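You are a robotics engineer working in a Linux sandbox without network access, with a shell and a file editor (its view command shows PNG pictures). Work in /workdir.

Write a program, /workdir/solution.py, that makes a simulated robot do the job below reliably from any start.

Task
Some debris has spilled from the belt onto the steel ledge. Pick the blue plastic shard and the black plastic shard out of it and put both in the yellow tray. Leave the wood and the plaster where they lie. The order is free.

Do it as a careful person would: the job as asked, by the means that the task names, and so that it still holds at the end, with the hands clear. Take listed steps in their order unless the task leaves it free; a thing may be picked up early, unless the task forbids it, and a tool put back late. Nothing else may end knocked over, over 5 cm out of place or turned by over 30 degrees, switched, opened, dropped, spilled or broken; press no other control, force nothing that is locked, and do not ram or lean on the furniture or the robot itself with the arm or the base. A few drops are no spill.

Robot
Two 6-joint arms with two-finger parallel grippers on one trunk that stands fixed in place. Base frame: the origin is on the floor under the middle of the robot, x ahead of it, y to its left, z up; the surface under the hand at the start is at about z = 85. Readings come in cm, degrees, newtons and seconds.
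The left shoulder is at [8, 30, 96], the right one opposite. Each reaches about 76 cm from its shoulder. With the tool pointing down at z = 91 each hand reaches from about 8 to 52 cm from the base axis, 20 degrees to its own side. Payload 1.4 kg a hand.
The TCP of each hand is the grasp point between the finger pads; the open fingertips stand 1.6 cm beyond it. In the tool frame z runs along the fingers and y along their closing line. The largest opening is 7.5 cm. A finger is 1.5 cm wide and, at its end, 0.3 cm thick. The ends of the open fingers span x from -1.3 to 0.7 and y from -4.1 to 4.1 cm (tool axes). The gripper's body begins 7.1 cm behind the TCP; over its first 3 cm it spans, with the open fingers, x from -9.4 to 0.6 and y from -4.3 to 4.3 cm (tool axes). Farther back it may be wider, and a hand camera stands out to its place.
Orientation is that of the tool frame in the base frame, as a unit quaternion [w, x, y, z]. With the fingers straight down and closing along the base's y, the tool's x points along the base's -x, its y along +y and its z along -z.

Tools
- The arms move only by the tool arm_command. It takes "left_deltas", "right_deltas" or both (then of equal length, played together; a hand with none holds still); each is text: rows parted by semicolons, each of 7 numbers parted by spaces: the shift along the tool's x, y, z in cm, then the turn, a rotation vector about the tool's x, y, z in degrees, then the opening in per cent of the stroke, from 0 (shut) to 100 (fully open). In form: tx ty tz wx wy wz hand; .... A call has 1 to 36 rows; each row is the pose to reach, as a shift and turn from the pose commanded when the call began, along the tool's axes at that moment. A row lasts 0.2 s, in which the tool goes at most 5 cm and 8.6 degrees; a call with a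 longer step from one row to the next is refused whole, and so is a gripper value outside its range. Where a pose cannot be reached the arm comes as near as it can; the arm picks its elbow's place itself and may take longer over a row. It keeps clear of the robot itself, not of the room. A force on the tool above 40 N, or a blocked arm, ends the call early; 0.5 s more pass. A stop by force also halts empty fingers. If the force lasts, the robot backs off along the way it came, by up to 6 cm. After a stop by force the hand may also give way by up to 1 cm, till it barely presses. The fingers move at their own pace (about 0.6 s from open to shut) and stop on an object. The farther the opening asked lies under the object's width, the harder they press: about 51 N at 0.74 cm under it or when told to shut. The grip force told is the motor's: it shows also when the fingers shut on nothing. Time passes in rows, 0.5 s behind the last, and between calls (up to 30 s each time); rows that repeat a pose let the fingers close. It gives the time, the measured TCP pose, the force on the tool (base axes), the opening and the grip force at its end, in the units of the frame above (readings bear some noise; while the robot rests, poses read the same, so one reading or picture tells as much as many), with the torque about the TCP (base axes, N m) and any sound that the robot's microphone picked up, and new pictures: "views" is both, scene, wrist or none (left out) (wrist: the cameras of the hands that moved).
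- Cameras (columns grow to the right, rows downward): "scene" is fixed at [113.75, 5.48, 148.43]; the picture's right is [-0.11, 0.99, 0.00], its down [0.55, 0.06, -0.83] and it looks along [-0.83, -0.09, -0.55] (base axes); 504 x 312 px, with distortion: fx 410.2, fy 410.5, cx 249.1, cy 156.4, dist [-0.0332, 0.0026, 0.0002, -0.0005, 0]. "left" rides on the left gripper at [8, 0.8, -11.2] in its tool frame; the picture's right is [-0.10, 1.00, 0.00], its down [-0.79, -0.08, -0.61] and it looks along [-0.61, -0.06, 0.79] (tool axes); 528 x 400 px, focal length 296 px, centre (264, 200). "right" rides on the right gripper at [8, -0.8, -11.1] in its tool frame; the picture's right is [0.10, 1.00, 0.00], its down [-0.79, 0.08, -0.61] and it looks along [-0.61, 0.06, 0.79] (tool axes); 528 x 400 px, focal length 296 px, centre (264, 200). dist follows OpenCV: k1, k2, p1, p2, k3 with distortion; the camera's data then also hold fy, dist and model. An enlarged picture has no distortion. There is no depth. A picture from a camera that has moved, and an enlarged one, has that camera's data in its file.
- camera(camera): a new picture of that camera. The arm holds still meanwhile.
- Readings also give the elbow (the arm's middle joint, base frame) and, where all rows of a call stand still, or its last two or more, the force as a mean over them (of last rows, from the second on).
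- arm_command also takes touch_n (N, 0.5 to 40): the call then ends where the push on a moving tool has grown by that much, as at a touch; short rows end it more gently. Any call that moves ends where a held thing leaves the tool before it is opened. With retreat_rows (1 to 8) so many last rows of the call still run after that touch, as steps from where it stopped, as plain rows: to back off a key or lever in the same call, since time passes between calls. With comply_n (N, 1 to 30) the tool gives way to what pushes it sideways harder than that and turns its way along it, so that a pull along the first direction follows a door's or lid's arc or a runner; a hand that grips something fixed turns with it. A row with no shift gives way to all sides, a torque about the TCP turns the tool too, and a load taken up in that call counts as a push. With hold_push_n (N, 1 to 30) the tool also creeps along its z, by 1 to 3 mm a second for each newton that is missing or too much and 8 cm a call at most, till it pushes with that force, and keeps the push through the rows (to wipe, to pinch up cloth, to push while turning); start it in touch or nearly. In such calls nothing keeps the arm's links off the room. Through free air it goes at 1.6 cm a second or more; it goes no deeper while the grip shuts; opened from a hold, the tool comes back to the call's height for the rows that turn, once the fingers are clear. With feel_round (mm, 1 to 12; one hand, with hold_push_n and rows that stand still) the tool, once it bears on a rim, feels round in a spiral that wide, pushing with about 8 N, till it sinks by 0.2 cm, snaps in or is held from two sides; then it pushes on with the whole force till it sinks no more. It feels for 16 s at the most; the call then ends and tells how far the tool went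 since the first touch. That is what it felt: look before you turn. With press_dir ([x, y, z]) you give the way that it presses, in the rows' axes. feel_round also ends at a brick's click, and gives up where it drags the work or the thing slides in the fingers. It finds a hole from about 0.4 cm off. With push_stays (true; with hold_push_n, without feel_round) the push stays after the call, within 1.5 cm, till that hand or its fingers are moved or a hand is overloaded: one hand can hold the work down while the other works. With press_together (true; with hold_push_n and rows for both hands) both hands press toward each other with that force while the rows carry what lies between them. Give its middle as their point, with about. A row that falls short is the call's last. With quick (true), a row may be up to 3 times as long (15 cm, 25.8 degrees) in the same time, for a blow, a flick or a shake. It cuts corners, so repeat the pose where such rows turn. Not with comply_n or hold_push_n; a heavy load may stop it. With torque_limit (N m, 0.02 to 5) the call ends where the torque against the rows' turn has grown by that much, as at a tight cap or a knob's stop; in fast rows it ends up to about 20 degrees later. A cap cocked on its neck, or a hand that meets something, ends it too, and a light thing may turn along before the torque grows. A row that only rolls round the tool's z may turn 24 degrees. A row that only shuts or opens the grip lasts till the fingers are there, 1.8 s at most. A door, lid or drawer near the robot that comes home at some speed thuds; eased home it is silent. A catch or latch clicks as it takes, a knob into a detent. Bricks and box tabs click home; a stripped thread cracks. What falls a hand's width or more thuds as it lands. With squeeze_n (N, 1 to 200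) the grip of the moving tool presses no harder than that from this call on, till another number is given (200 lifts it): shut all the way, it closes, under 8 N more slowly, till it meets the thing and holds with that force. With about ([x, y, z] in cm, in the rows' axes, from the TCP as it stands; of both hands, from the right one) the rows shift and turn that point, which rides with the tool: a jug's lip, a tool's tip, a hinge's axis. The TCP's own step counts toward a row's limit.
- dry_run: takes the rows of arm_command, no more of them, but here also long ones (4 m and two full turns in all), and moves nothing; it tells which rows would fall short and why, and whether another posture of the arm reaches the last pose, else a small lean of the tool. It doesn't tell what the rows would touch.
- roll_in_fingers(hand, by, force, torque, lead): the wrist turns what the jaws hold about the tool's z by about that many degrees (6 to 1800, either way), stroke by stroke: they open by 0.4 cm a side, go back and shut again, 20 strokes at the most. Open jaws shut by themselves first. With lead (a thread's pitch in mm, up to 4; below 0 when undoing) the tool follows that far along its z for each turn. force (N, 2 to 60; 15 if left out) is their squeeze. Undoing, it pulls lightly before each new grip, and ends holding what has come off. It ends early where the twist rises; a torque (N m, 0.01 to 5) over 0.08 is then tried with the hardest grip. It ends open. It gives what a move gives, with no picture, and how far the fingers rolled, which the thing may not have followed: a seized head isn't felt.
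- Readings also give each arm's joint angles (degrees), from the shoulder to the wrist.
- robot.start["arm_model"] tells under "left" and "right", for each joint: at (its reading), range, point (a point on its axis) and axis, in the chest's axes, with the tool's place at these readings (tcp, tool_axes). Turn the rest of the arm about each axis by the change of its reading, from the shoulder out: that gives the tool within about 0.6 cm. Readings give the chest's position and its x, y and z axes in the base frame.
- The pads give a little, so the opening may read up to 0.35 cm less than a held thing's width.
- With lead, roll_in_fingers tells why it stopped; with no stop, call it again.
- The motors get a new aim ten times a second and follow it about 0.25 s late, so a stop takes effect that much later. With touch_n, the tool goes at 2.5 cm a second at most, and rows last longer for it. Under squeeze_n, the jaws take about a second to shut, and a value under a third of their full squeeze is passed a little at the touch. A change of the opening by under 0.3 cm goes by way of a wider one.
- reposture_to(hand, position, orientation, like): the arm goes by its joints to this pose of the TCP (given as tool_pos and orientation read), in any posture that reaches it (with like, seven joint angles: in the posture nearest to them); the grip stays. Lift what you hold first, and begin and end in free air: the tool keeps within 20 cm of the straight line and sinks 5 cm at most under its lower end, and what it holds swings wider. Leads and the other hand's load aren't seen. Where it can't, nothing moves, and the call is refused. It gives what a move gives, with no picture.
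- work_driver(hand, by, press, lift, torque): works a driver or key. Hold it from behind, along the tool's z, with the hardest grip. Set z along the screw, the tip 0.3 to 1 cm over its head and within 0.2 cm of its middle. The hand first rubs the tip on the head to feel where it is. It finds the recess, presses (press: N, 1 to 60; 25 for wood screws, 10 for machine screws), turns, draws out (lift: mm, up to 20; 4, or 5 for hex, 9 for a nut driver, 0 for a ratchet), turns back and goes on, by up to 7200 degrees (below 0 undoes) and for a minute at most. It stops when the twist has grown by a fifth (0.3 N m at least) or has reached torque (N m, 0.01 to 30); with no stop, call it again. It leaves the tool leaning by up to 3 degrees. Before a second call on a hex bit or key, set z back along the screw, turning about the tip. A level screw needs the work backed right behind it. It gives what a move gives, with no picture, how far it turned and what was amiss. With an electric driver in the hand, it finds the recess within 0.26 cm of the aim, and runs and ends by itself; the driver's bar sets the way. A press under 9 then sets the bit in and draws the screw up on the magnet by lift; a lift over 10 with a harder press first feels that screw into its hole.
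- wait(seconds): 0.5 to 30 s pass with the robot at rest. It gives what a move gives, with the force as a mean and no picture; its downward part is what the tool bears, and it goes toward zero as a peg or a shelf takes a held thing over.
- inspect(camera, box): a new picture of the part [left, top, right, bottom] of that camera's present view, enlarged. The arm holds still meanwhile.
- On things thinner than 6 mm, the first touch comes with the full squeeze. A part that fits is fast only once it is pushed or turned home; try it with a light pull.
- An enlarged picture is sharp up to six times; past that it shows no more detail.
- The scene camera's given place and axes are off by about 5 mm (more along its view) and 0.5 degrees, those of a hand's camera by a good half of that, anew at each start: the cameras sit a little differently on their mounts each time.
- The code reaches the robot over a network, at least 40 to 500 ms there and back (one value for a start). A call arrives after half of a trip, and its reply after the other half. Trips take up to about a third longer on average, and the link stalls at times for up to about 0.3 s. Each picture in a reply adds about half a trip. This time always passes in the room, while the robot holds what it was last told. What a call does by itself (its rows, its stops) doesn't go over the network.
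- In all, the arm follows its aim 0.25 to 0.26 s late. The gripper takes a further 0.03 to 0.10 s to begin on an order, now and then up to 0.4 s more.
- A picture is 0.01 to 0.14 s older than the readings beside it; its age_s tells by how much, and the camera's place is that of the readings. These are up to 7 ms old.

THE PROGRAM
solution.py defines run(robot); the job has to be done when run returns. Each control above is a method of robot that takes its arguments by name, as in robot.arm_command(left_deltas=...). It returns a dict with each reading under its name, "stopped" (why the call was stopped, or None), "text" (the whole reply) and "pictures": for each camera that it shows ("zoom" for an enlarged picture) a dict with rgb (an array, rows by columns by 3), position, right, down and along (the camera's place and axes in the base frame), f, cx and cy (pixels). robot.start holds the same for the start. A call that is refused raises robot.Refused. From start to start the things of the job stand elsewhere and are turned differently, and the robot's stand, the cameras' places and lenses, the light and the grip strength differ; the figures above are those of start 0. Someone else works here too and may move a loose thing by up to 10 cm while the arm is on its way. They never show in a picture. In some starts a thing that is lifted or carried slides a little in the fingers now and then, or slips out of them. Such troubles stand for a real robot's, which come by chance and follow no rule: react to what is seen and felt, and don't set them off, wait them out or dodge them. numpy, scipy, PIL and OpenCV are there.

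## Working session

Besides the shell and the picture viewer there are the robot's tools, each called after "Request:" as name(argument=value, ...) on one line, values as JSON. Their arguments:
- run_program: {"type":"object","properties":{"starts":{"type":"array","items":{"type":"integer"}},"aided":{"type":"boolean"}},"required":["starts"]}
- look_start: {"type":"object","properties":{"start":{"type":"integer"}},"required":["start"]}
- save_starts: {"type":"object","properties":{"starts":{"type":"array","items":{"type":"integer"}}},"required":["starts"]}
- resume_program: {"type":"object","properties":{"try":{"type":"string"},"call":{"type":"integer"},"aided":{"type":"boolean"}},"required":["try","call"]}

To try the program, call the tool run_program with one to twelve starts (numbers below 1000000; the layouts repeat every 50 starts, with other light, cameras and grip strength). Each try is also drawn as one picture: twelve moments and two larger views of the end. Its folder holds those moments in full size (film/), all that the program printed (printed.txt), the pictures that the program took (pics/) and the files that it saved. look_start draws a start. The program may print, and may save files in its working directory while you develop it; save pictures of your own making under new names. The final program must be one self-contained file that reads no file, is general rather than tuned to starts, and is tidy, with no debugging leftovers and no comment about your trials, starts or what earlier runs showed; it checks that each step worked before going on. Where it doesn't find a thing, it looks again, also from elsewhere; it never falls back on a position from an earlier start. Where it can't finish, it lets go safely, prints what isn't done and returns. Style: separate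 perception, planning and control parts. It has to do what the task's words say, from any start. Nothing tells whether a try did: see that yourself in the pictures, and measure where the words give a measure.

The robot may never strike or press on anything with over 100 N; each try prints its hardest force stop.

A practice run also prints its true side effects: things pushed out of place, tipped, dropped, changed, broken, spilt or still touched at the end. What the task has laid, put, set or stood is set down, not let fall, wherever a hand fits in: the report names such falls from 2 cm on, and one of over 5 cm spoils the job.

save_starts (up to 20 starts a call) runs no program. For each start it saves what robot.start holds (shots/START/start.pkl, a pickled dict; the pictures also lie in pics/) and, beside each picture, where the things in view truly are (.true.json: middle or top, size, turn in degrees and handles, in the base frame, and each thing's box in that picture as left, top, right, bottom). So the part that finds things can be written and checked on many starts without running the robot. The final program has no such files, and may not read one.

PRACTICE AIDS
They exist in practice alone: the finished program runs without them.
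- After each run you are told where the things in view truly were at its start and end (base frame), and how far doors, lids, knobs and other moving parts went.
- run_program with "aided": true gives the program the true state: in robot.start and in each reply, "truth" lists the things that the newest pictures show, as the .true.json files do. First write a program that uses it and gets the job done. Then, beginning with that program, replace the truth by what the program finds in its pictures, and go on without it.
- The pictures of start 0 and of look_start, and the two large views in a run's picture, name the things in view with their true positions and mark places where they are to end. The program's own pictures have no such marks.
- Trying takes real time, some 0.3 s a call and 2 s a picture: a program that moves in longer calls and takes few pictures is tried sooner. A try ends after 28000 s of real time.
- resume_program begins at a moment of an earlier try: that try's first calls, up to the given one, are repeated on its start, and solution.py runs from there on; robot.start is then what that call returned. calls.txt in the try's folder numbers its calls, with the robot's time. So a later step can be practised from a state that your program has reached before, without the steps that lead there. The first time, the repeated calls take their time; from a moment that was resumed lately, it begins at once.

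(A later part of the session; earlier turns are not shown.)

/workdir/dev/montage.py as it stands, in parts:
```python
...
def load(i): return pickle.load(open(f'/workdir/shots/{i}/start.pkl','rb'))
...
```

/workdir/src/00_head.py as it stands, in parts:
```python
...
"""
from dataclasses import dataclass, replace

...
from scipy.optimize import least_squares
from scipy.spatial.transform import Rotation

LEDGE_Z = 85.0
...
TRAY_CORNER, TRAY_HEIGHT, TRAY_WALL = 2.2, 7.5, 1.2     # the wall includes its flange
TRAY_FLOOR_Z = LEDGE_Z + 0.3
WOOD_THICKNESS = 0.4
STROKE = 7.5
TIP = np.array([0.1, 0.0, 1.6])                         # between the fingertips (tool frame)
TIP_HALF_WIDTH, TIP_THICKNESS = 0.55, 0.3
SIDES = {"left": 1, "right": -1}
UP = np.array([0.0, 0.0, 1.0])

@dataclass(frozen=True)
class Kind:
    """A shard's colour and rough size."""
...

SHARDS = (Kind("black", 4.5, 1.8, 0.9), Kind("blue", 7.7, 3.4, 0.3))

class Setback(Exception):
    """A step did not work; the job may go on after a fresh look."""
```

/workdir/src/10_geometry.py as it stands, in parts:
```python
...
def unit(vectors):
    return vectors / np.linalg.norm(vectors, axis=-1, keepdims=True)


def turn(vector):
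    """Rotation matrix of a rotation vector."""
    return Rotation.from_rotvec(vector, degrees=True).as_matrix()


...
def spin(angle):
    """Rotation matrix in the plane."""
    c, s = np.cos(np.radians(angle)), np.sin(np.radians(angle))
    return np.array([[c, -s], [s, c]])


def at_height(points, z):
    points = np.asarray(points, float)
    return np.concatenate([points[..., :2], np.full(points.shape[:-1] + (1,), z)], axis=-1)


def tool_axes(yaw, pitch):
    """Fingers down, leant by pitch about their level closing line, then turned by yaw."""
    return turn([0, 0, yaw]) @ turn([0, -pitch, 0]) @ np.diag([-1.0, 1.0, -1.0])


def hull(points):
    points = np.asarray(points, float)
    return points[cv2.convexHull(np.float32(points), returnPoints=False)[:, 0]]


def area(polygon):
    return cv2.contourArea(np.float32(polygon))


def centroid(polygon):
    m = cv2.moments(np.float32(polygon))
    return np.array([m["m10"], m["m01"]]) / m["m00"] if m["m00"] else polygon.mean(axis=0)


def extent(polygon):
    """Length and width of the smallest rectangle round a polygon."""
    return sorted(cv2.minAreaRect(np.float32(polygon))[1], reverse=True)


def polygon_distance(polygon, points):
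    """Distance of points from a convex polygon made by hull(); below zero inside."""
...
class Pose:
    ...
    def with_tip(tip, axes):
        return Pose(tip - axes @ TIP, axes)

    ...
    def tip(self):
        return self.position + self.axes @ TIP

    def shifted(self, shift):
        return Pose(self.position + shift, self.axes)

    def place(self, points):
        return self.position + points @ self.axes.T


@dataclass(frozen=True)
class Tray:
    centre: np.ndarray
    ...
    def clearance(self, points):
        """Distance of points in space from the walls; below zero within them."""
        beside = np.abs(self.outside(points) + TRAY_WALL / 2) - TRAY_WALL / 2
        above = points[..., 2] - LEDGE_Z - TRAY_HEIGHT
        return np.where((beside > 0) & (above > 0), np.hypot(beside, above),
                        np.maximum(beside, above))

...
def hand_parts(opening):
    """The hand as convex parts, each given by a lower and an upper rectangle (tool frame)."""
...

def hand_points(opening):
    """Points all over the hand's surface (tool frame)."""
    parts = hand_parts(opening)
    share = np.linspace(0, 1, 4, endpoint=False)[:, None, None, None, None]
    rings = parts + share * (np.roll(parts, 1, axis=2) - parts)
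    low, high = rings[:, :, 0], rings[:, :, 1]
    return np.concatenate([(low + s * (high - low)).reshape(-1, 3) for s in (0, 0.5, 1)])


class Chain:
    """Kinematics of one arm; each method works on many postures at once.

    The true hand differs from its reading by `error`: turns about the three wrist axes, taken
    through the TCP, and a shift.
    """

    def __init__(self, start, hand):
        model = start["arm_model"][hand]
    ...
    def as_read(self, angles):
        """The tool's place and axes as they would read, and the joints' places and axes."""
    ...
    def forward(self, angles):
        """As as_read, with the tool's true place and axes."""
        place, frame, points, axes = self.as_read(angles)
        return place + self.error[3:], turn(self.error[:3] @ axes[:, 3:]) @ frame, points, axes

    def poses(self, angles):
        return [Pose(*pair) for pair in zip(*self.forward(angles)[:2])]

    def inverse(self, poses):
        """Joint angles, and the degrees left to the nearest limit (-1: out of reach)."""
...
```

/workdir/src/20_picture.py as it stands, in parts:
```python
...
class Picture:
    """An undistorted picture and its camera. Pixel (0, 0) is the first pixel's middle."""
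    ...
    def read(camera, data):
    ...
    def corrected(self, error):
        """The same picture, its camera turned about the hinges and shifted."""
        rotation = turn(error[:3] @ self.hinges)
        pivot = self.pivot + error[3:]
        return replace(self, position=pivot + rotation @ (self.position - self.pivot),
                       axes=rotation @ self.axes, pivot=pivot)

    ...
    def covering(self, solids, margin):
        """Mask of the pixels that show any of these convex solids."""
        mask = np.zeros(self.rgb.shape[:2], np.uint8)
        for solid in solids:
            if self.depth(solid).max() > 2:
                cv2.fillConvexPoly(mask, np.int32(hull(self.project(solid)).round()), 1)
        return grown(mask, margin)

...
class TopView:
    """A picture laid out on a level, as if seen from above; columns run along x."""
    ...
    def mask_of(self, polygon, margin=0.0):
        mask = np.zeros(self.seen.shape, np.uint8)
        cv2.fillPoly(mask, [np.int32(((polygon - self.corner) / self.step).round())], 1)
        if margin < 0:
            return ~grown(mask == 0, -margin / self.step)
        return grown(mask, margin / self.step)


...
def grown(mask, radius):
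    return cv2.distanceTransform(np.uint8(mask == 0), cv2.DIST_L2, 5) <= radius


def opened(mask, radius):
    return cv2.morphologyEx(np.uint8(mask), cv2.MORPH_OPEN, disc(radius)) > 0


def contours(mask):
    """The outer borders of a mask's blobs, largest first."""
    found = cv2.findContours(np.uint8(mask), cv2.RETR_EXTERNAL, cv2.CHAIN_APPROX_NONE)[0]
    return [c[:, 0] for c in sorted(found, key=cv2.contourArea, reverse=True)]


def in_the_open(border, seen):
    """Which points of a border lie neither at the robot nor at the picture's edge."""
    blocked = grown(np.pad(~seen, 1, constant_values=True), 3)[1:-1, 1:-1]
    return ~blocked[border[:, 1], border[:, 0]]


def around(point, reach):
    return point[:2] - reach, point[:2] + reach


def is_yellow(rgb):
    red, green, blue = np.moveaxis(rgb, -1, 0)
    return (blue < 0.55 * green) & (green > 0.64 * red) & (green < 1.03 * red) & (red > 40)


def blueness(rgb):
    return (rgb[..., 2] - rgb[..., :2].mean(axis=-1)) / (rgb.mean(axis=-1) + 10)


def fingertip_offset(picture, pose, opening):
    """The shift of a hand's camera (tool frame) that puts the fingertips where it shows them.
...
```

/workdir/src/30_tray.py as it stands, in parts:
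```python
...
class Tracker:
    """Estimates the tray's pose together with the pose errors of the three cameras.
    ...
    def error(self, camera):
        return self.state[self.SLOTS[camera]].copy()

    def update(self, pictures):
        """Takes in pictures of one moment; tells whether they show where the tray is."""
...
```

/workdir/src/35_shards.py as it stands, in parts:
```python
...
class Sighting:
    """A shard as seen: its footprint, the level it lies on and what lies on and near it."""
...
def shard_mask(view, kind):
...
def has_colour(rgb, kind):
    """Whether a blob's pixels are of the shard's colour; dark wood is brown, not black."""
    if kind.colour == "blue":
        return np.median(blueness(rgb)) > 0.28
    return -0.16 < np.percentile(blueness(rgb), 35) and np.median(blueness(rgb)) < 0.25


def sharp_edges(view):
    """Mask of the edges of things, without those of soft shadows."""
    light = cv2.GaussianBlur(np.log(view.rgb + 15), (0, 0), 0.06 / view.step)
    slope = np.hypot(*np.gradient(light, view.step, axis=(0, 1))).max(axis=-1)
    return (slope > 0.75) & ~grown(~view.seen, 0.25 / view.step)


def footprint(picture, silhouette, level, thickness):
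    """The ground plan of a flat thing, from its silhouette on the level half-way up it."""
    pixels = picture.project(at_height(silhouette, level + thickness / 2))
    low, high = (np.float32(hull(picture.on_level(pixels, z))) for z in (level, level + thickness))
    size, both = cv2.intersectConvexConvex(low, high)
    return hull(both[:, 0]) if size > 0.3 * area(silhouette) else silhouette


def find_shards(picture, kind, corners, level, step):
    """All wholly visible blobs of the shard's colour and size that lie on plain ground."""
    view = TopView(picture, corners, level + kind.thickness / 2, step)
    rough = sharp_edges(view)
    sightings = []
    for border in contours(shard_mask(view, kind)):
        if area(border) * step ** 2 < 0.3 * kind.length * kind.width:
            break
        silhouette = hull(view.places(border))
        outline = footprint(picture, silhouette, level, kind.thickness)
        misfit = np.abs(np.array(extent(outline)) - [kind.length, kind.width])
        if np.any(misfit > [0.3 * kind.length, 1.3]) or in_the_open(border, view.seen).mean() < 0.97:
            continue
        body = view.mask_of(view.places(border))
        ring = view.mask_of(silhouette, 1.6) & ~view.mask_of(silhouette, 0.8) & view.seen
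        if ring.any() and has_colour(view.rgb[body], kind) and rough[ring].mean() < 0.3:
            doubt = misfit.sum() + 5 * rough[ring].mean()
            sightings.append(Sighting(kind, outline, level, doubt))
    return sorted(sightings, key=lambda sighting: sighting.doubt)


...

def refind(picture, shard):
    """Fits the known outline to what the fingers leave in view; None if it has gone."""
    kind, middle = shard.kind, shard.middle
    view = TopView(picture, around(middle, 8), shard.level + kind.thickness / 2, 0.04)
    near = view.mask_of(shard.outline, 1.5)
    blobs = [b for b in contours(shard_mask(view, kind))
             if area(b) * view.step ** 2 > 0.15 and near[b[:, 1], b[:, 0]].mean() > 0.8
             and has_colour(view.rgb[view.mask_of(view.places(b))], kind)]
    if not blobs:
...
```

View /workdir/dev/m1.png

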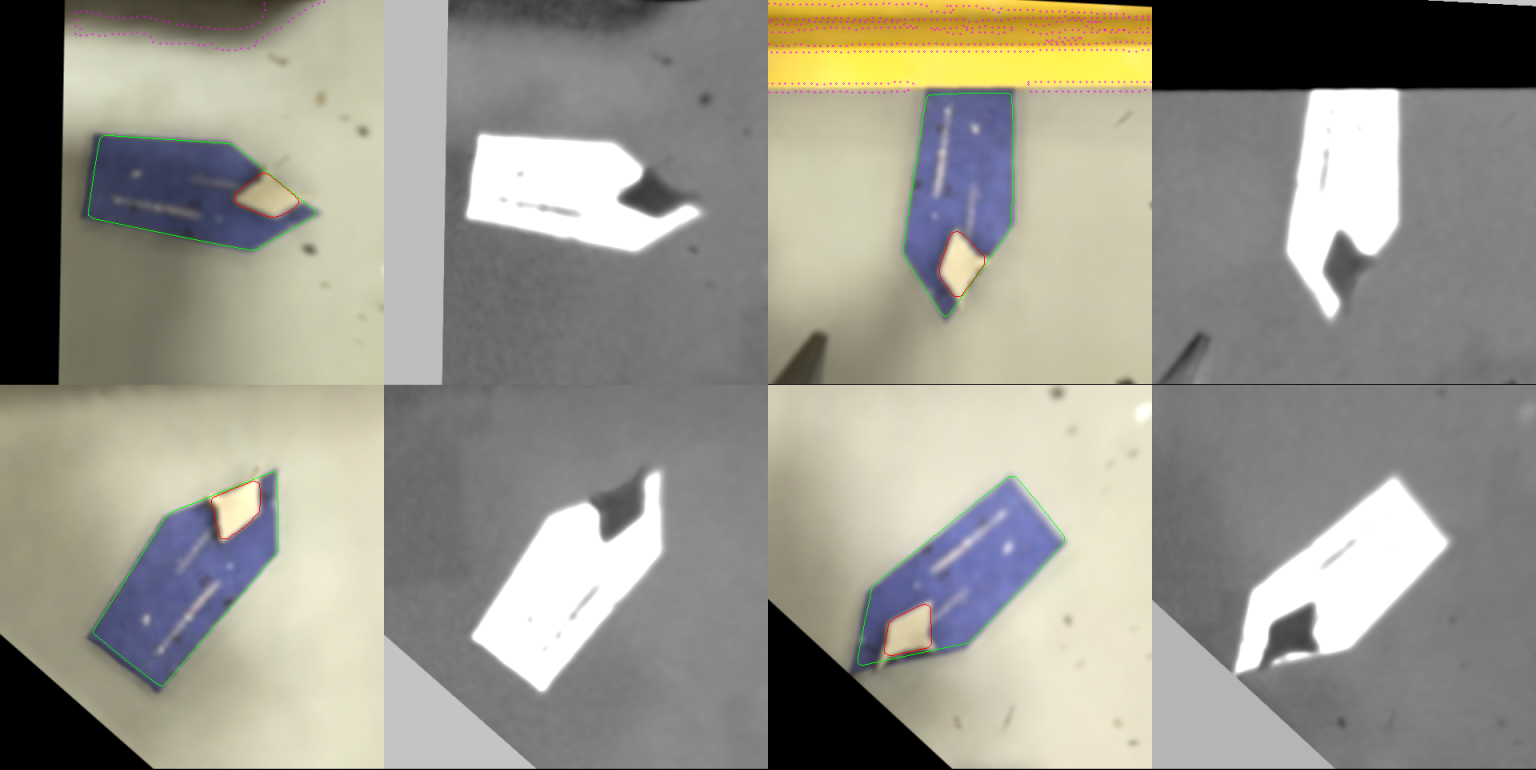

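```bash
cd /workdir && python3 - <<'EOF'
import re
def sub(f,a,b):
    s=open(f).read(); assert a in s,(f,a); open(f,'w').write(s.replace(a,b))
sub('src/00_head.py','from scipy.spatial.transform','from scipy.sparse.csgraph import dijkstra\nfrom scipy.spatial.transform')
sub('src/00_head.py','WOOD_THICKNESS = 0.4','WOOD_THICKNESS = 0.4\nDEBRIS_HEIGHT = 1.3')
sub('src/00_head.py','Kind("black", 4.5, 1.8, 0.9), Kind("blue", 7.7, 3.4, 0.3)','Kind("black", 4.2, 1.7, 0.9), Kind("blue", 7.4, 3.3, 0.3)')
sub('src/10_geometry.py','''@dataclass(frozen=True)
class Pose:''','''def toe(axes):
    """The point between the fingertips that comes down first when the tool has these axes."""
    return TIP + [TIP_HALF_WIDTH * np.clip(-4 * axes[2, 0], -1, 1), 0, 0]


@dataclass(frozen=True)
class Pose:''')
sub('src/10_geometry.py','tip - axes @ TIP','tip - axes @ toe(axes)')
sub('src/10_geometry.py','self.position + self.axes @ TIP','self.place(toe(self.axes))')
sub('src/10_geometry.py','''        return self.position + points @ self.axes.T
''','''        return self.position + points @ self.axes.T

    def local(self, points):
        return (points - self.position) @ self.axes
''')
s=open('src/10_geometry.py').read()
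a=s.index('def hand_points'); b=s.index('class Chain')
s=s[:a]+'''def hand_points(opening):
    """Points along all the edges of the hand's parts (tool frame)."""
    parts = hand_parts(opening)
    starts = np.concatenate([parts, parts[:, :1]], axis=1).reshape(-1, 3)
    ends = np.concatenate([np.roll(parts, 1, axis=2), parts[:, 1:]], axis=1).reshape(-1, 3)
    points = [np.linspace(a, b, int(np.linalg.norm(b - a)) + 2) for a, b in zip(starts, ends)]
    return np.unique(np.concatenate(points).round(2), axis=0)


'''+s[b:]
s=s.replace('''    def poses(self, angles):
        return [Pose(*pair) for pair in zip(*self.forward(angles)[:2])]
''','''    def true_pose(self, reading, angles):
        """The true pose of a tool whose pose and joint angles read so."""
        hinges = self.as_read(angles[None])[3][0, 3:]
        return Pose(reading.position + self.error[3:], turn(self.error[:3] @ hinges) @ reading.axes)
''')
open('src/10_geometry.py','w').write(s)

s=open('src/35_shards.py').read()
a=s.index('def find_shards'); b=s.index('def refind')
s=s[:a]+'''def ground_doubt(view, rough, body, ring, kind):
    """How unlike plain ground a blob's surroundings are; None if they rule a shard out."""
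    light = view.rgb.max(axis=-1)
    yellow = is_yellow(view.rgb)
    ground = ring & (yellow if yellow[ring].mean() > 0.8 else ~grown(yellow, 0.3 / view.step))
    if not ground.any():
        return None
    dim, bright = np.percentile(light[ground], [15, 85])
    if kind.colour == "black" and np.median(light[body]) > 0.48 * dim:
        return None
    if rough[ground].mean() > 0.3 or dim < 0.4 * bright:
        return None
    return 5 * rough[ground].mean() + 2 * (1 - dim / bright)


def find_shards(picture, kind, corners, level, step):
    """All wholly visible blobs of the shard's colour and size that lie on plain ground."""
    view = TopView(picture, corners, level + kind.thickness / 2, step)
    rough = sharp_edges(view)
    sightings = []
    for border in contours(shard_mask(view, kind)):
        if area(border) * step ** 2 < 0.3 * kind.length * kind.width:
            break
        silhouette = hull(view.places(border))
        outline = footprint(picture, silhouette, level, kind.thickness)
        misfit = np.abs(np.array(extent(outline)) - [kind.length, kind.width])
        if np.any(misfit > [0.3 * kind.length, 1.3]) or in_the_open(border, view.seen).mean() < 0.97:
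            continue
        body = view.mask_of(view.places(border))
        ring = view.mask_of(silhouette, 2.0) & ~view.mask_of(silhouette, 0.8) & view.seen
        if ring.any() and has_colour(view.rgb[body], kind):
            doubt = ground_doubt(view, rough, body, ring, kind)
            if doubt is not None:
                sightings.append(Sighting(kind, outline, level, doubt + misfit.sum()))
    return sorted(sightings, key=lambda sighting: sighting.doubt)


def find_wood(picture, shard):
    """The outline of a small piece of wood that lies on the shard, or None."""
    top = shard.level + shard.kind.thickness
    view = TopView(picture, around(shard.middle, 8), top + WOOD_THICKNESS / 2, 0.025)
    tint, light = blueness(view.rgb), view.rgb.max(axis=-1)
    over = view.mask_of(shard.outline, -0.05) & view.seen
    ring = view.mask_of(shard.outline, 1.5) & ~view.mask_of(shard.outline, 0.6) & view.seen
    on_it = over & (tint < min(np.median(tint[over]) - 0.25, 0.0))
    beside = (tint < np.median(tint[ring]) - 0.05) & view.seen & ~is_yellow(view.rgb)
    wood = opened((on_it | beside) & (light > 0.8 * np.median(light[over])), 7)
    well_over = view.mask_of(shard.outline, -0.15)
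    for border in contours(wood):
        outline = view.places(border)
        overlap = (view.mask_of(outline) & well_over).sum() * view.step ** 2
        if area(outline) > 0.6 and overlap > 0.1 and extent(outline)[0] < 5:
            return hull(outline)
    return None


def find_clutter(picture, shard):
    """Points on the edges of whatever lies round the shard, but for the tray and for dust."""
    view = TopView(picture, around(shard.middle, 12), shard.level + 0.3, 0.05)
    edges = sharp_edges(view) & ~view.mask_of(shard.outline, 0.4 + 0.6 * shard.kind.thickness)
    edges &= ~grown(opened(is_yellow(view.rgb), 10), 10)
    if shard.wood is not None:
        edges &= ~view.mask_of(shard.wood, 0.7)
    borders = [b[::4] for b in contours(edges) if extent(b)[0] * view.step > 1.1]
    return view.places(np.concatenate(borders)) if borders else np.zeros((0, 2))


def study(picture, shard):
    """The shard near this sighting, with the wood on it and the clutter round it, or None."""
    found = find_shards(picture, shard.kind, around(shard.middle, 15), shard.level, 0.05)
    if not found:
        return None
    shard = replace(found[0], wood=find_wood(picture, found[0]))
    return replace(shard, clutter=find_clutter(picture, shard))


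'''+s[b:]
open('src/35_shards.py','w').write(s)
EOF
cat > src/38_eyes.py <<'EOF'
class Eyes:
    """Turns the robot's replies into calibrated pictures, and keeps track of the tray."""

    def __init__(self, chains):
        self.chains = chains
        self.tracker = Tracker()
        self.mount_shifts = {hand: [] for hand in chains}

    @property
    def tray(self):
        return self.tracker.tray

    def pictures(self, reply, calibrate):
        """The reply's pictures by camera. With calibrate they also update tray and arm models."""
        pictures = [self.prepared(Picture.read(camera, data), reply)
                    for camera, data in reply["pictures"].items()]
        if calibrate and self.tracker.update(pictures):
            for hand, chain in self.chains.items():
                chain.error = self.tracker.error(hand)
        return {p.camera: p.corrected(self.tracker.error(p.camera)) for p in pictures}

    def prepared(self, picture, reply):
        """The picture with the robot masked out and a hand's camera placed on its mount."""
        solids, margin = [], 5
        for hand, chain in self.chains.items():
            pose, opening = tool_reading(reply, hand), reply[f"{hand}_width"]
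            _, _, joints, axes = chain.as_read(joint_reading(reply, hand)[None, chain.live])
            parts = pose.place(hand_parts(opening).reshape(-1, 8, 3))
            if hand != picture.camera:
                ball = 4.5 * np.r_[np.eye(3), -np.eye(3)]
                solids += [*parts, *(np.r_[a + ball, b + ball] for a, b in pairwise(joints[0]))]
                continue
            solids += list(parts[:-3])          # all but the wrist and the camera itself
            picture = replace(picture, pivot=pose.position, hinges=axes[0, 3:])
            shifts = self.mount_shifts[hand]
            if (shift := fingertip_offset(picture, pose, opening)) is not None:
                shifts.append(shift)
            if shifts:
                shift = pose.axes @ np.median(shifts, axis=0)
                picture = replace(picture, position=picture.position + shift)
            else:
                margin = 12
        return replace(picture, hidden=picture.covering(solids, margin))


def tool_reading(reply, hand):
    w, x, y, z = reply[f"{hand}_orientation"]
    return Pose(np.array(reply[f"{hand}_tool_pos"], float),
                Rotation.from_quat([x, y, z, w]).as_matrix())


def joint_reading(reply, hand):
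    return np.array(reply[f"{hand}_joint angles"], float)


EOF
cat > src/40_plan.py <<'EOF'
# ================================================================================== planning

TRAVEL_Z = LEDGE_Z + TRAY_HEIGHT + 3.5          # height of the fingertips over the tray
ABOVE = 3.5                                     # the last and first way at a thing is upright
PITCHES = (0, 8, 16, 24, 30, 35, 40, -10, -18, -25)
PARK = (33, 42, 104, 0, 10)                     # x, y, z, yaw and pitch of the left hand
SURVEYS = ([(35, 40, 104, 0, 10), (35, 22, 104, 0, 10), (46, 30, 102, 0, 10)],
           [(50, 24, 101, -45, 20), (40, 48, 102, 0, 10), (28, 30, 102, 0, -5)],
           [(50, 8, 101, 0, 20), (52, 40, 101, 0, 25), (28, 10, 102, 0, -5)])
IN_VIEW = np.array([1.8, 0.0, 9.9])             # seen whole above the fingers (tool frame)
CAMERA = np.array([8.0, 0.0, -11.2])


def station(hand, x, y, z, yaw, pitch):
    """A pose given for the left hand, mirrored for the right one."""
    return Pose(np.array([x, SIDES[hand] * y, z], float), tool_axes(SIDES[hand] * yaw, pitch))


def shortfall(value, wanted):
    return np.maximum(wanted - value, 0)


def bite(polygon, yaw, offset):
    """How fingers that close across this yaw meet a polygon, offset from its middle.

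    Gives the point between them, the width, the wedge angle that would squeeze the polygon out,
    and the angle by which closing would turn it.
    """
    middle = centroid(polygon)
    local = (polygon - middle) @ spin(yaw)
    stations = offset + TIP_HALF_WIDTH * np.linspace(-0.8, 0.8, 3)
    a, b = local, np.roll(local, -1, axis=0)
    with np.errstate(divide="ignore", invalid="ignore"):
        share = (stations[:, None] - a[:, 0]) / (b[:, 0] - a[:, 0])
        crossings = a[:, 1] + share * (b[:, 1] - a[:, 1])
    crossed = (share >= 0) & (share <= 1)
    if not crossed.any(axis=1).all():
        return None
    sides = np.array([np.where(crossed, crossings, np.inf).min(axis=1),
                      np.where(crossed, crossings, -np.inf).max(axis=1)])
    slopes = np.degrees(np.arctan(np.diff(sides) / np.diff(stations)))
    bend = np.abs(np.diff(slopes)).min() / 2    # between two corners the polygon has no rest
    low, high = sides[0].min(), sides[1].max()
    wedge, skew = abs(np.diff(slopes.mean(axis=1))[0]) / 2, abs(slopes.mean()) + bend
    return middle + spin(yaw) @ [offset, (low + high) / 2], high - low, wedge, skew


@dataclass(frozen=True)
class Grasp:
    """Where the fingertips come down, and how wide they stand."""
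    pose: Pose
    width: float
    opening: float
    cost: float
    yaw: float
    pitch: float


class Planner:
    """Chooses poses and routes for one arm that are within reach and clear of the tray."""

    def __init__(self, chain, tray):
        self.chain, self.tray = chain, tray

    def gaps(self, places, frames, points):
        """For each pose, how near the points (tool frame) come to the tray and to the debris."""
        cloud = places[:, None] + points @ frames.transpose(0, 2, 1)
        over_debris = cloud[..., 2].min(axis=1) - LEDGE_Z - DEBRIS_HEIGHT
        if self.tray is None:
            return np.full(len(places), np.inf), over_debris
        return self.tray.clearance(cloud).min(axis=1), over_debris

    def strain(self, poses, points, rise=ABOVE):
        """Cost of coming down to each pose: infinite out of reach or on the tray's walls."""
        room = self.chain.inverse(poses + [p.shifted(rise * UP) for p in poses])[1]
        room = room.reshape(2, -1).min(axis=0)
        gap = self.gaps(np.array([p.position for p in poses]), np.array([p.axes for p in poses]),
                        points)[0]
        cost = 0.25 * shortfall(room, 7) ** 2 + 5 * shortfall(gap, 2.2) ** 2
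        return np.where((room > 2) & (gap > 0.45), cost, np.inf)

    def views(self, target, yaws=range(-90, 91, 30)):
        """Poses that show the target's surroundings steeply and past the tray, best first."""
        poses, costs = [], []
        ring = target + 4.5 * at_height([spin(a)[0] for a in range(0, 360, 45)], 0)
        for yaw, pitch, farther in product(yaws, (-10, 0, 10, 20, 30, 40), (0, 3, 6)):
            axes = tool_axes(yaw, pitch)
            sight = axes @ (IN_VIEW - CAMERA)
            pose = Pose(target - axes @ IN_VIEW - farther * unit(sight), axes)
            rays = np.linspace(ring + UP / 2, pose.place(CAMERA), 30)
            hidden = 0 if self.tray is None else (self.tray.clearance(rays) < 0).any(axis=0).mean()
            slant = np.degrees(np.arccos(-unit(sight)[2]))
            poses.append(pose)
            costs.append(0.2 * slant + 0.015 * abs(yaw) + 0.3 * farther + 25 * hidden)
        costs = costs + self.strain(poses, hand_points(0), rise=0)
        return [poses[k] for k in np.argsort(costs) if np.isfinite(costs[k])]

    def grasps(self, bites, surface, margin, clutter):
        """The best grasp for each of the bites (cost, yaw, point, width), best first."""
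        grasps = []
        bites = sorted(bites, key=lambda entry: entry[0])[:80]
        poses = [Pose.with_tip(at_height(point, surface), tool_axes(yaw, pitch))
                 for _, yaw, point, _ in bites for pitch in PITCHES]
        widest = np.median([width for *_, width in bites]) + 2 * margin
        strain = self.strain(poses, hand_points(widest)).reshape(len(bites), -1)
        for k, (cost, yaw, _, width) in enumerate(bites):
            costs = cost + strain[k] + 0.004 * np.square(PITCHES) + 0.1 * shortfall(PITCHES, 0)
            best = np.argmin(costs)
            if np.isfinite(costs[best]):
                pose, opening = poses[k * len(PITCHES) + best], width + 2 * margin
                cost = costs[best] + crowding(pose, opening, clutter)
                grasps.append(Grasp(pose, width, opening, cost, yaw, PITCHES[best]))
        return sorted(grasps, key=lambda grasp: grasp.cost)

    def shard_grasps(self, shard):
        """Grasps across the shard, near its middle, with the fingertips on the ground."""
        bites = []
        for yaw in range(-150, 151, 6):
            here = []
            for offset in np.linspace(-0.3, 0.3, 13) * shard.kind.length:
                if met := bite(shard.outline, yaw, offset):
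                    point, width, wedge, skew = met
                    if width < STROKE - 1.8 and wedge < 22 and skew < 48:
                        cost = 0.03 * wedge ** 2 + 0.012 * skew ** 2 + offset ** 2 + 0.01 * abs(yaw)
                        here.append((cost, yaw, point, width))
            bites += sorted(here, key=lambda entry: entry[0])[:3]
        return self.grasps(bites, shard.level, 0.9, shard.clutter) if bites else []

    def wood_grasps(self, shard):
        """Grasps of the wood in which a finger stands on the shard, so that this stays below."""
        bites = []
        for yaw in range(-150, 151, 5):
            here = []
            for offset in np.linspace(-0.4, 0.4, 9):
                if met := bite(shard.wood, yaw, offset):
                    point, width, wedge, skew = met
                    fingers = point + np.outer([1, -1], spin(yaw)[:, 1]) * (width / 2 + 0.7)
                    footing = -polygon_distance(shard.outline, fingers).min()
                    if footing > 0 and wedge < 25 and skew < 28:
                        cost = 0.03 * wedge ** 2 + 0.04 * skew ** 2 + 8 * offset ** 2
                        cost += 30 * shortfall(footing, 0.4) + 0.01 * abs(yaw)
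                        here.append((cost, yaw, point, width))
            bites += sorted(here, key=lambda entry: entry[0])[:2]
        top = shard.level + shard.kind.thickness
        return self.grasps(bites, top, 0.6, shard.clutter) if bites else []

    def wood_rest(self, shard, grasp):
        """The shortest level shift that takes the held wood clear of the shard, or None."""
        shifts = np.array([reach * spin(angle)[0] for reach in np.arange(1.0, 3.7, 0.2)
                           for angle in range(0, 360, 15)])
        outlines = shard.wood + shifts[:, None]
        gap = np.minimum(polygon_distance(shard.outline, outlines).min(axis=1),
                         polygon_distance(shard.wood, shard.outline - shifts[:, None]).min(axis=1))
        shifts, outlines, gap = shifts[gap > 0.6], outlines[gap > 0.6], gap[gap > 0.6]
        if not len(shifts):
            return None
        poses = [grasp.pose.shifted(at_height(shift, -shard.kind.thickness)) for shift in shifts]
        costs = 4 * np.linalg.norm(shifts, axis=1) + 12 * shortfall(gap, 1.1)
        costs += self.strain(poses, hand_points(grasp.opening))
        costs += [crowding(pose, grasp.opening, shard.clutter)
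                  + 20 * shortfall(polygon_distance(outline, shard.clutter).min(initial=9), 0.4)
                  for pose, outline in zip(poses, outlines)]
        return shifts[np.argmin(costs)] if np.isfinite(costs.min()) else None

    def tray_places(self, grasp, load, others):
        """Poses that lay the load (tool frame) flat on the tray's floor, best first."""
        poses, costs = [], []
        spots = product(np.linspace(-11, 11, 9), np.linspace(-6.5, 6.5, 5))
        for spot, turned, leant in product(spots, (0, 30, -30, 60, -60, 90, -90), (0, 10, -10)):
            tip = at_height(self.tray.centre + spin(self.tray.yaw) @ spot, TRAY_FLOOR_Z)
            yaw = grasp.yaw + turned
            pose = Pose.with_tip(tip, tool_axes(yaw, grasp.pitch + leant))
            laid = pose.place(load)
            apart = np.linalg.norm(laid[:, None, :2] - others, axis=-1).min(initial=20)
            inside = self.tray.inside(laid).min()
            if inside > 1.2 and apart > 2:
                poses.append(pose)
                costs.append(0.8 * abs(leant) + 0.02 * abs(yaw) + 0.01 * abs(turned)
                             + shortfall(inside, 4) ** 2 + shortfall(apart, 5) ** 2
                             + 0.05 * np.linalg.norm(tip - self.chain.points[0]))
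        order = np.argsort(costs)[:500]
        poses = [poses[k] for k in order]
        costs = np.array(costs)[order] + self.strain(poses, hand_points(grasp.opening), rise=7)
        return [poses[k] for k in np.argsort(costs) if np.isfinite(costs[k])]

    def raised(self, pose):
        """Joint angles of a few poses at travel height over this one, leant outward if need be."""
        outward = unit(at_height(pose.tip - self.chain.points[0], 0))
        tips = [at_height(pose.tip, max(pose.tip[2], TRAVEL_Z)) - inward * outward
                for inward in (0, 3, 7, 12)] + [pose.tip + 4 * UP]
        leans = (0, 8, 16, 26)
        angles, room = self.chain.inverse(
            [Pose.with_tip(tip, turn(lean * np.cross(outward, UP)) @ pose.axes)
             for tip in tips for lean in leans])
        usable = room.reshape(len(tips), -1) > 2.5
        return [angles[k * len(leans) + row.argmax()] for k, row in enumerate(usable) if row.any()]

    def route(self, start, goal, points, park):
        """Joint angles of the corners of a clear way from the posture `start` to the pose `goal`."""
        (end, rest), (room, _) = self.chain.inverse([goal, park])
        if room < 0:
            raise Setback("a pose is out of reach")
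        here = Pose(*(part[0] for part in self.chain.forward(start[None])[:2]))
        nodes = np.array([start, end, rest, *self.raised(here), *self.raised(goal)])
        first, second = np.triu_indices(len(nodes), 1)
        ways = np.linspace(nodes[first], nodes[second], 20, axis=1)
        places, frames, _, _ = self.chain.forward(ways.reshape(-1, 6))
        gaps = np.minimum(*self.gaps(places, frames, points)).reshape(len(first), -1)
        length = np.abs(nodes[first] - nodes[second]).max(axis=1)
        cost = 3 + length * (1 + 3 * (shortfall(gaps, 3) ** 2).mean(axis=1))
        least = min(0.8, gaps[0, 0], gaps[0, -1]) - 0.15
        graph = np.zeros((len(nodes),) * 2)
        graph[first, second] = np.where(gaps.min(axis=1) > least, cost, 0)
        before = dijkstra(graph, directed=False, indices=1, return_predecessors=True)[1]
        if before[0] < 0:
            raise Setback("there is no clear way past the tray")
        corners = [0]
        while corners[-1] != 1:
            corners.append(before[corners[-1]])
        return nodes[corners]


def crowding(pose, opening, clutter):
    """Cost of the hand's lowest parts coming near the clutter."""
    points = pose.place(hand_points(opening))
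    low = points[points[:, 2] < pose.tip[2] + DEBRIS_HEIGHT + 0.2, :2]
    return 40 * shortfall(np.linalg.norm(low[:, None] - clutter, axis=-1).min(initial=9), 0.6)


EOF
sed -i 's/^from dataclasses import dataclass, replace/from dataclasses import dataclass, replace\nfrom functools import lru_cache\nfrom itertools import pairwise, product/' src/00_head.py
sed -i 's/^def hand_points/@lru_cache\ndef hand_points/' src/10_geometry.py
python3 - <<'EOF'
import json,glob
print(json.load(open(sorted(glob.glob('/workdir/shots/0/pics/*scene*.true.json'))[0])))
EOF
```

```text
{'time_s': 0.0, 'things': [{'name': 'plastic shard', 'centre': [49.5, 23.1, 85.1], 'size': [7.9, 3.5, 0.3], 'yaw': -48.0, 'tilt': 0, 'foot_top_z': [85.0, 85.3], 'box': [356, 234, 386, 254]}, {'name': 'plastic tray', 'centre': [48.2, 0.7, 88.7], 'size': [33.0, 24.0, 7.5], 'yaw': 84.0, 'tilt': 0, 'foot_top_z': [85.0, 92.5], 'box': [170, 166, 349, 286]}, {'name': 'plastic shard', 'centre': [61.4, -23.4, 85.4], 'size': [4.5, 1.8, 0.9], 'yaw': -145.0, 'tilt': 0, 'foot_top_z': [85.0, 85.9], 'box': [132, 259, 146, 276]}, {'name': 'chipboard chip', 'centre': [45.0, -30.8, 85.4], 'size': [3.9, 2.0, 0.9], 'yaw': -90.0, 'tilt': 0, 'foot_top_z': [85.0, 85.9], 'box': [122, 208, 139, 216]}, {'name': 'pine stick', 'centre': [44.0, 36.0, 85.4], 'size': [11.3, 2.6, 0.9], 'yaw': -50.0, 'tilt': 0, 'foot_top_z': [85.0, 85.9], 'box': [405, 220, 443, 242]}, {'name': 'pine splinter', 'centre': [50.6, 21.3, 85.5], 'size': [2.7, 1.7, 0.4], 'yaw': -55.0, 'tilt': 0, 'foot_top_z': [85.3, 85.7], 'box': [356, 243, 367, 250]}, {'name': 'plywood chip', 'centre': [59.0, -33.9, 85.6], 'size': [7.5, 1.4, 1.2], 'yaw': -90.0, 'tilt': 0, 'foot_top_z': [85.0, 86.2], 'box': [75, 249, 111, 260]}, {'name': 'small plasterboard piece', 'centre': [59.0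, 39.0, 85.4], 'size': [9.1, 3.0, 0.9], 'yaw': -90.0, 'tilt': 0, 'foot_top_z': [85.0, 85.9], 'box': [433, 275, 487, 295]}, {'name': 'pine splinter', 'centre': [74.9, 45.7, 85.2], 'size': [11.6, 1.0, 0.5], 'yaw': -90.0, 'tilt': 0, 'foot_top_z': [85.0, 85.5]}, {'name': 'weathered offcut', 'centre': [78.9, -21.8, 85.7], 'size': [18.9, 12.6, 1.5], 'yaw': -136.0, 'tilt': 0, 'foot_top_z': [85.0, 86.5], 'box': [82, 299, 139, 318]}, {'name': 'chipboard chip', 'centre': [74.8, -53.8, 86.8], 'size': [3.8, 1.5, 0.6], 'yaw': -130.0, 'tilt': 0, 'foot_top_z': [86.5, 87.1]}]}
```

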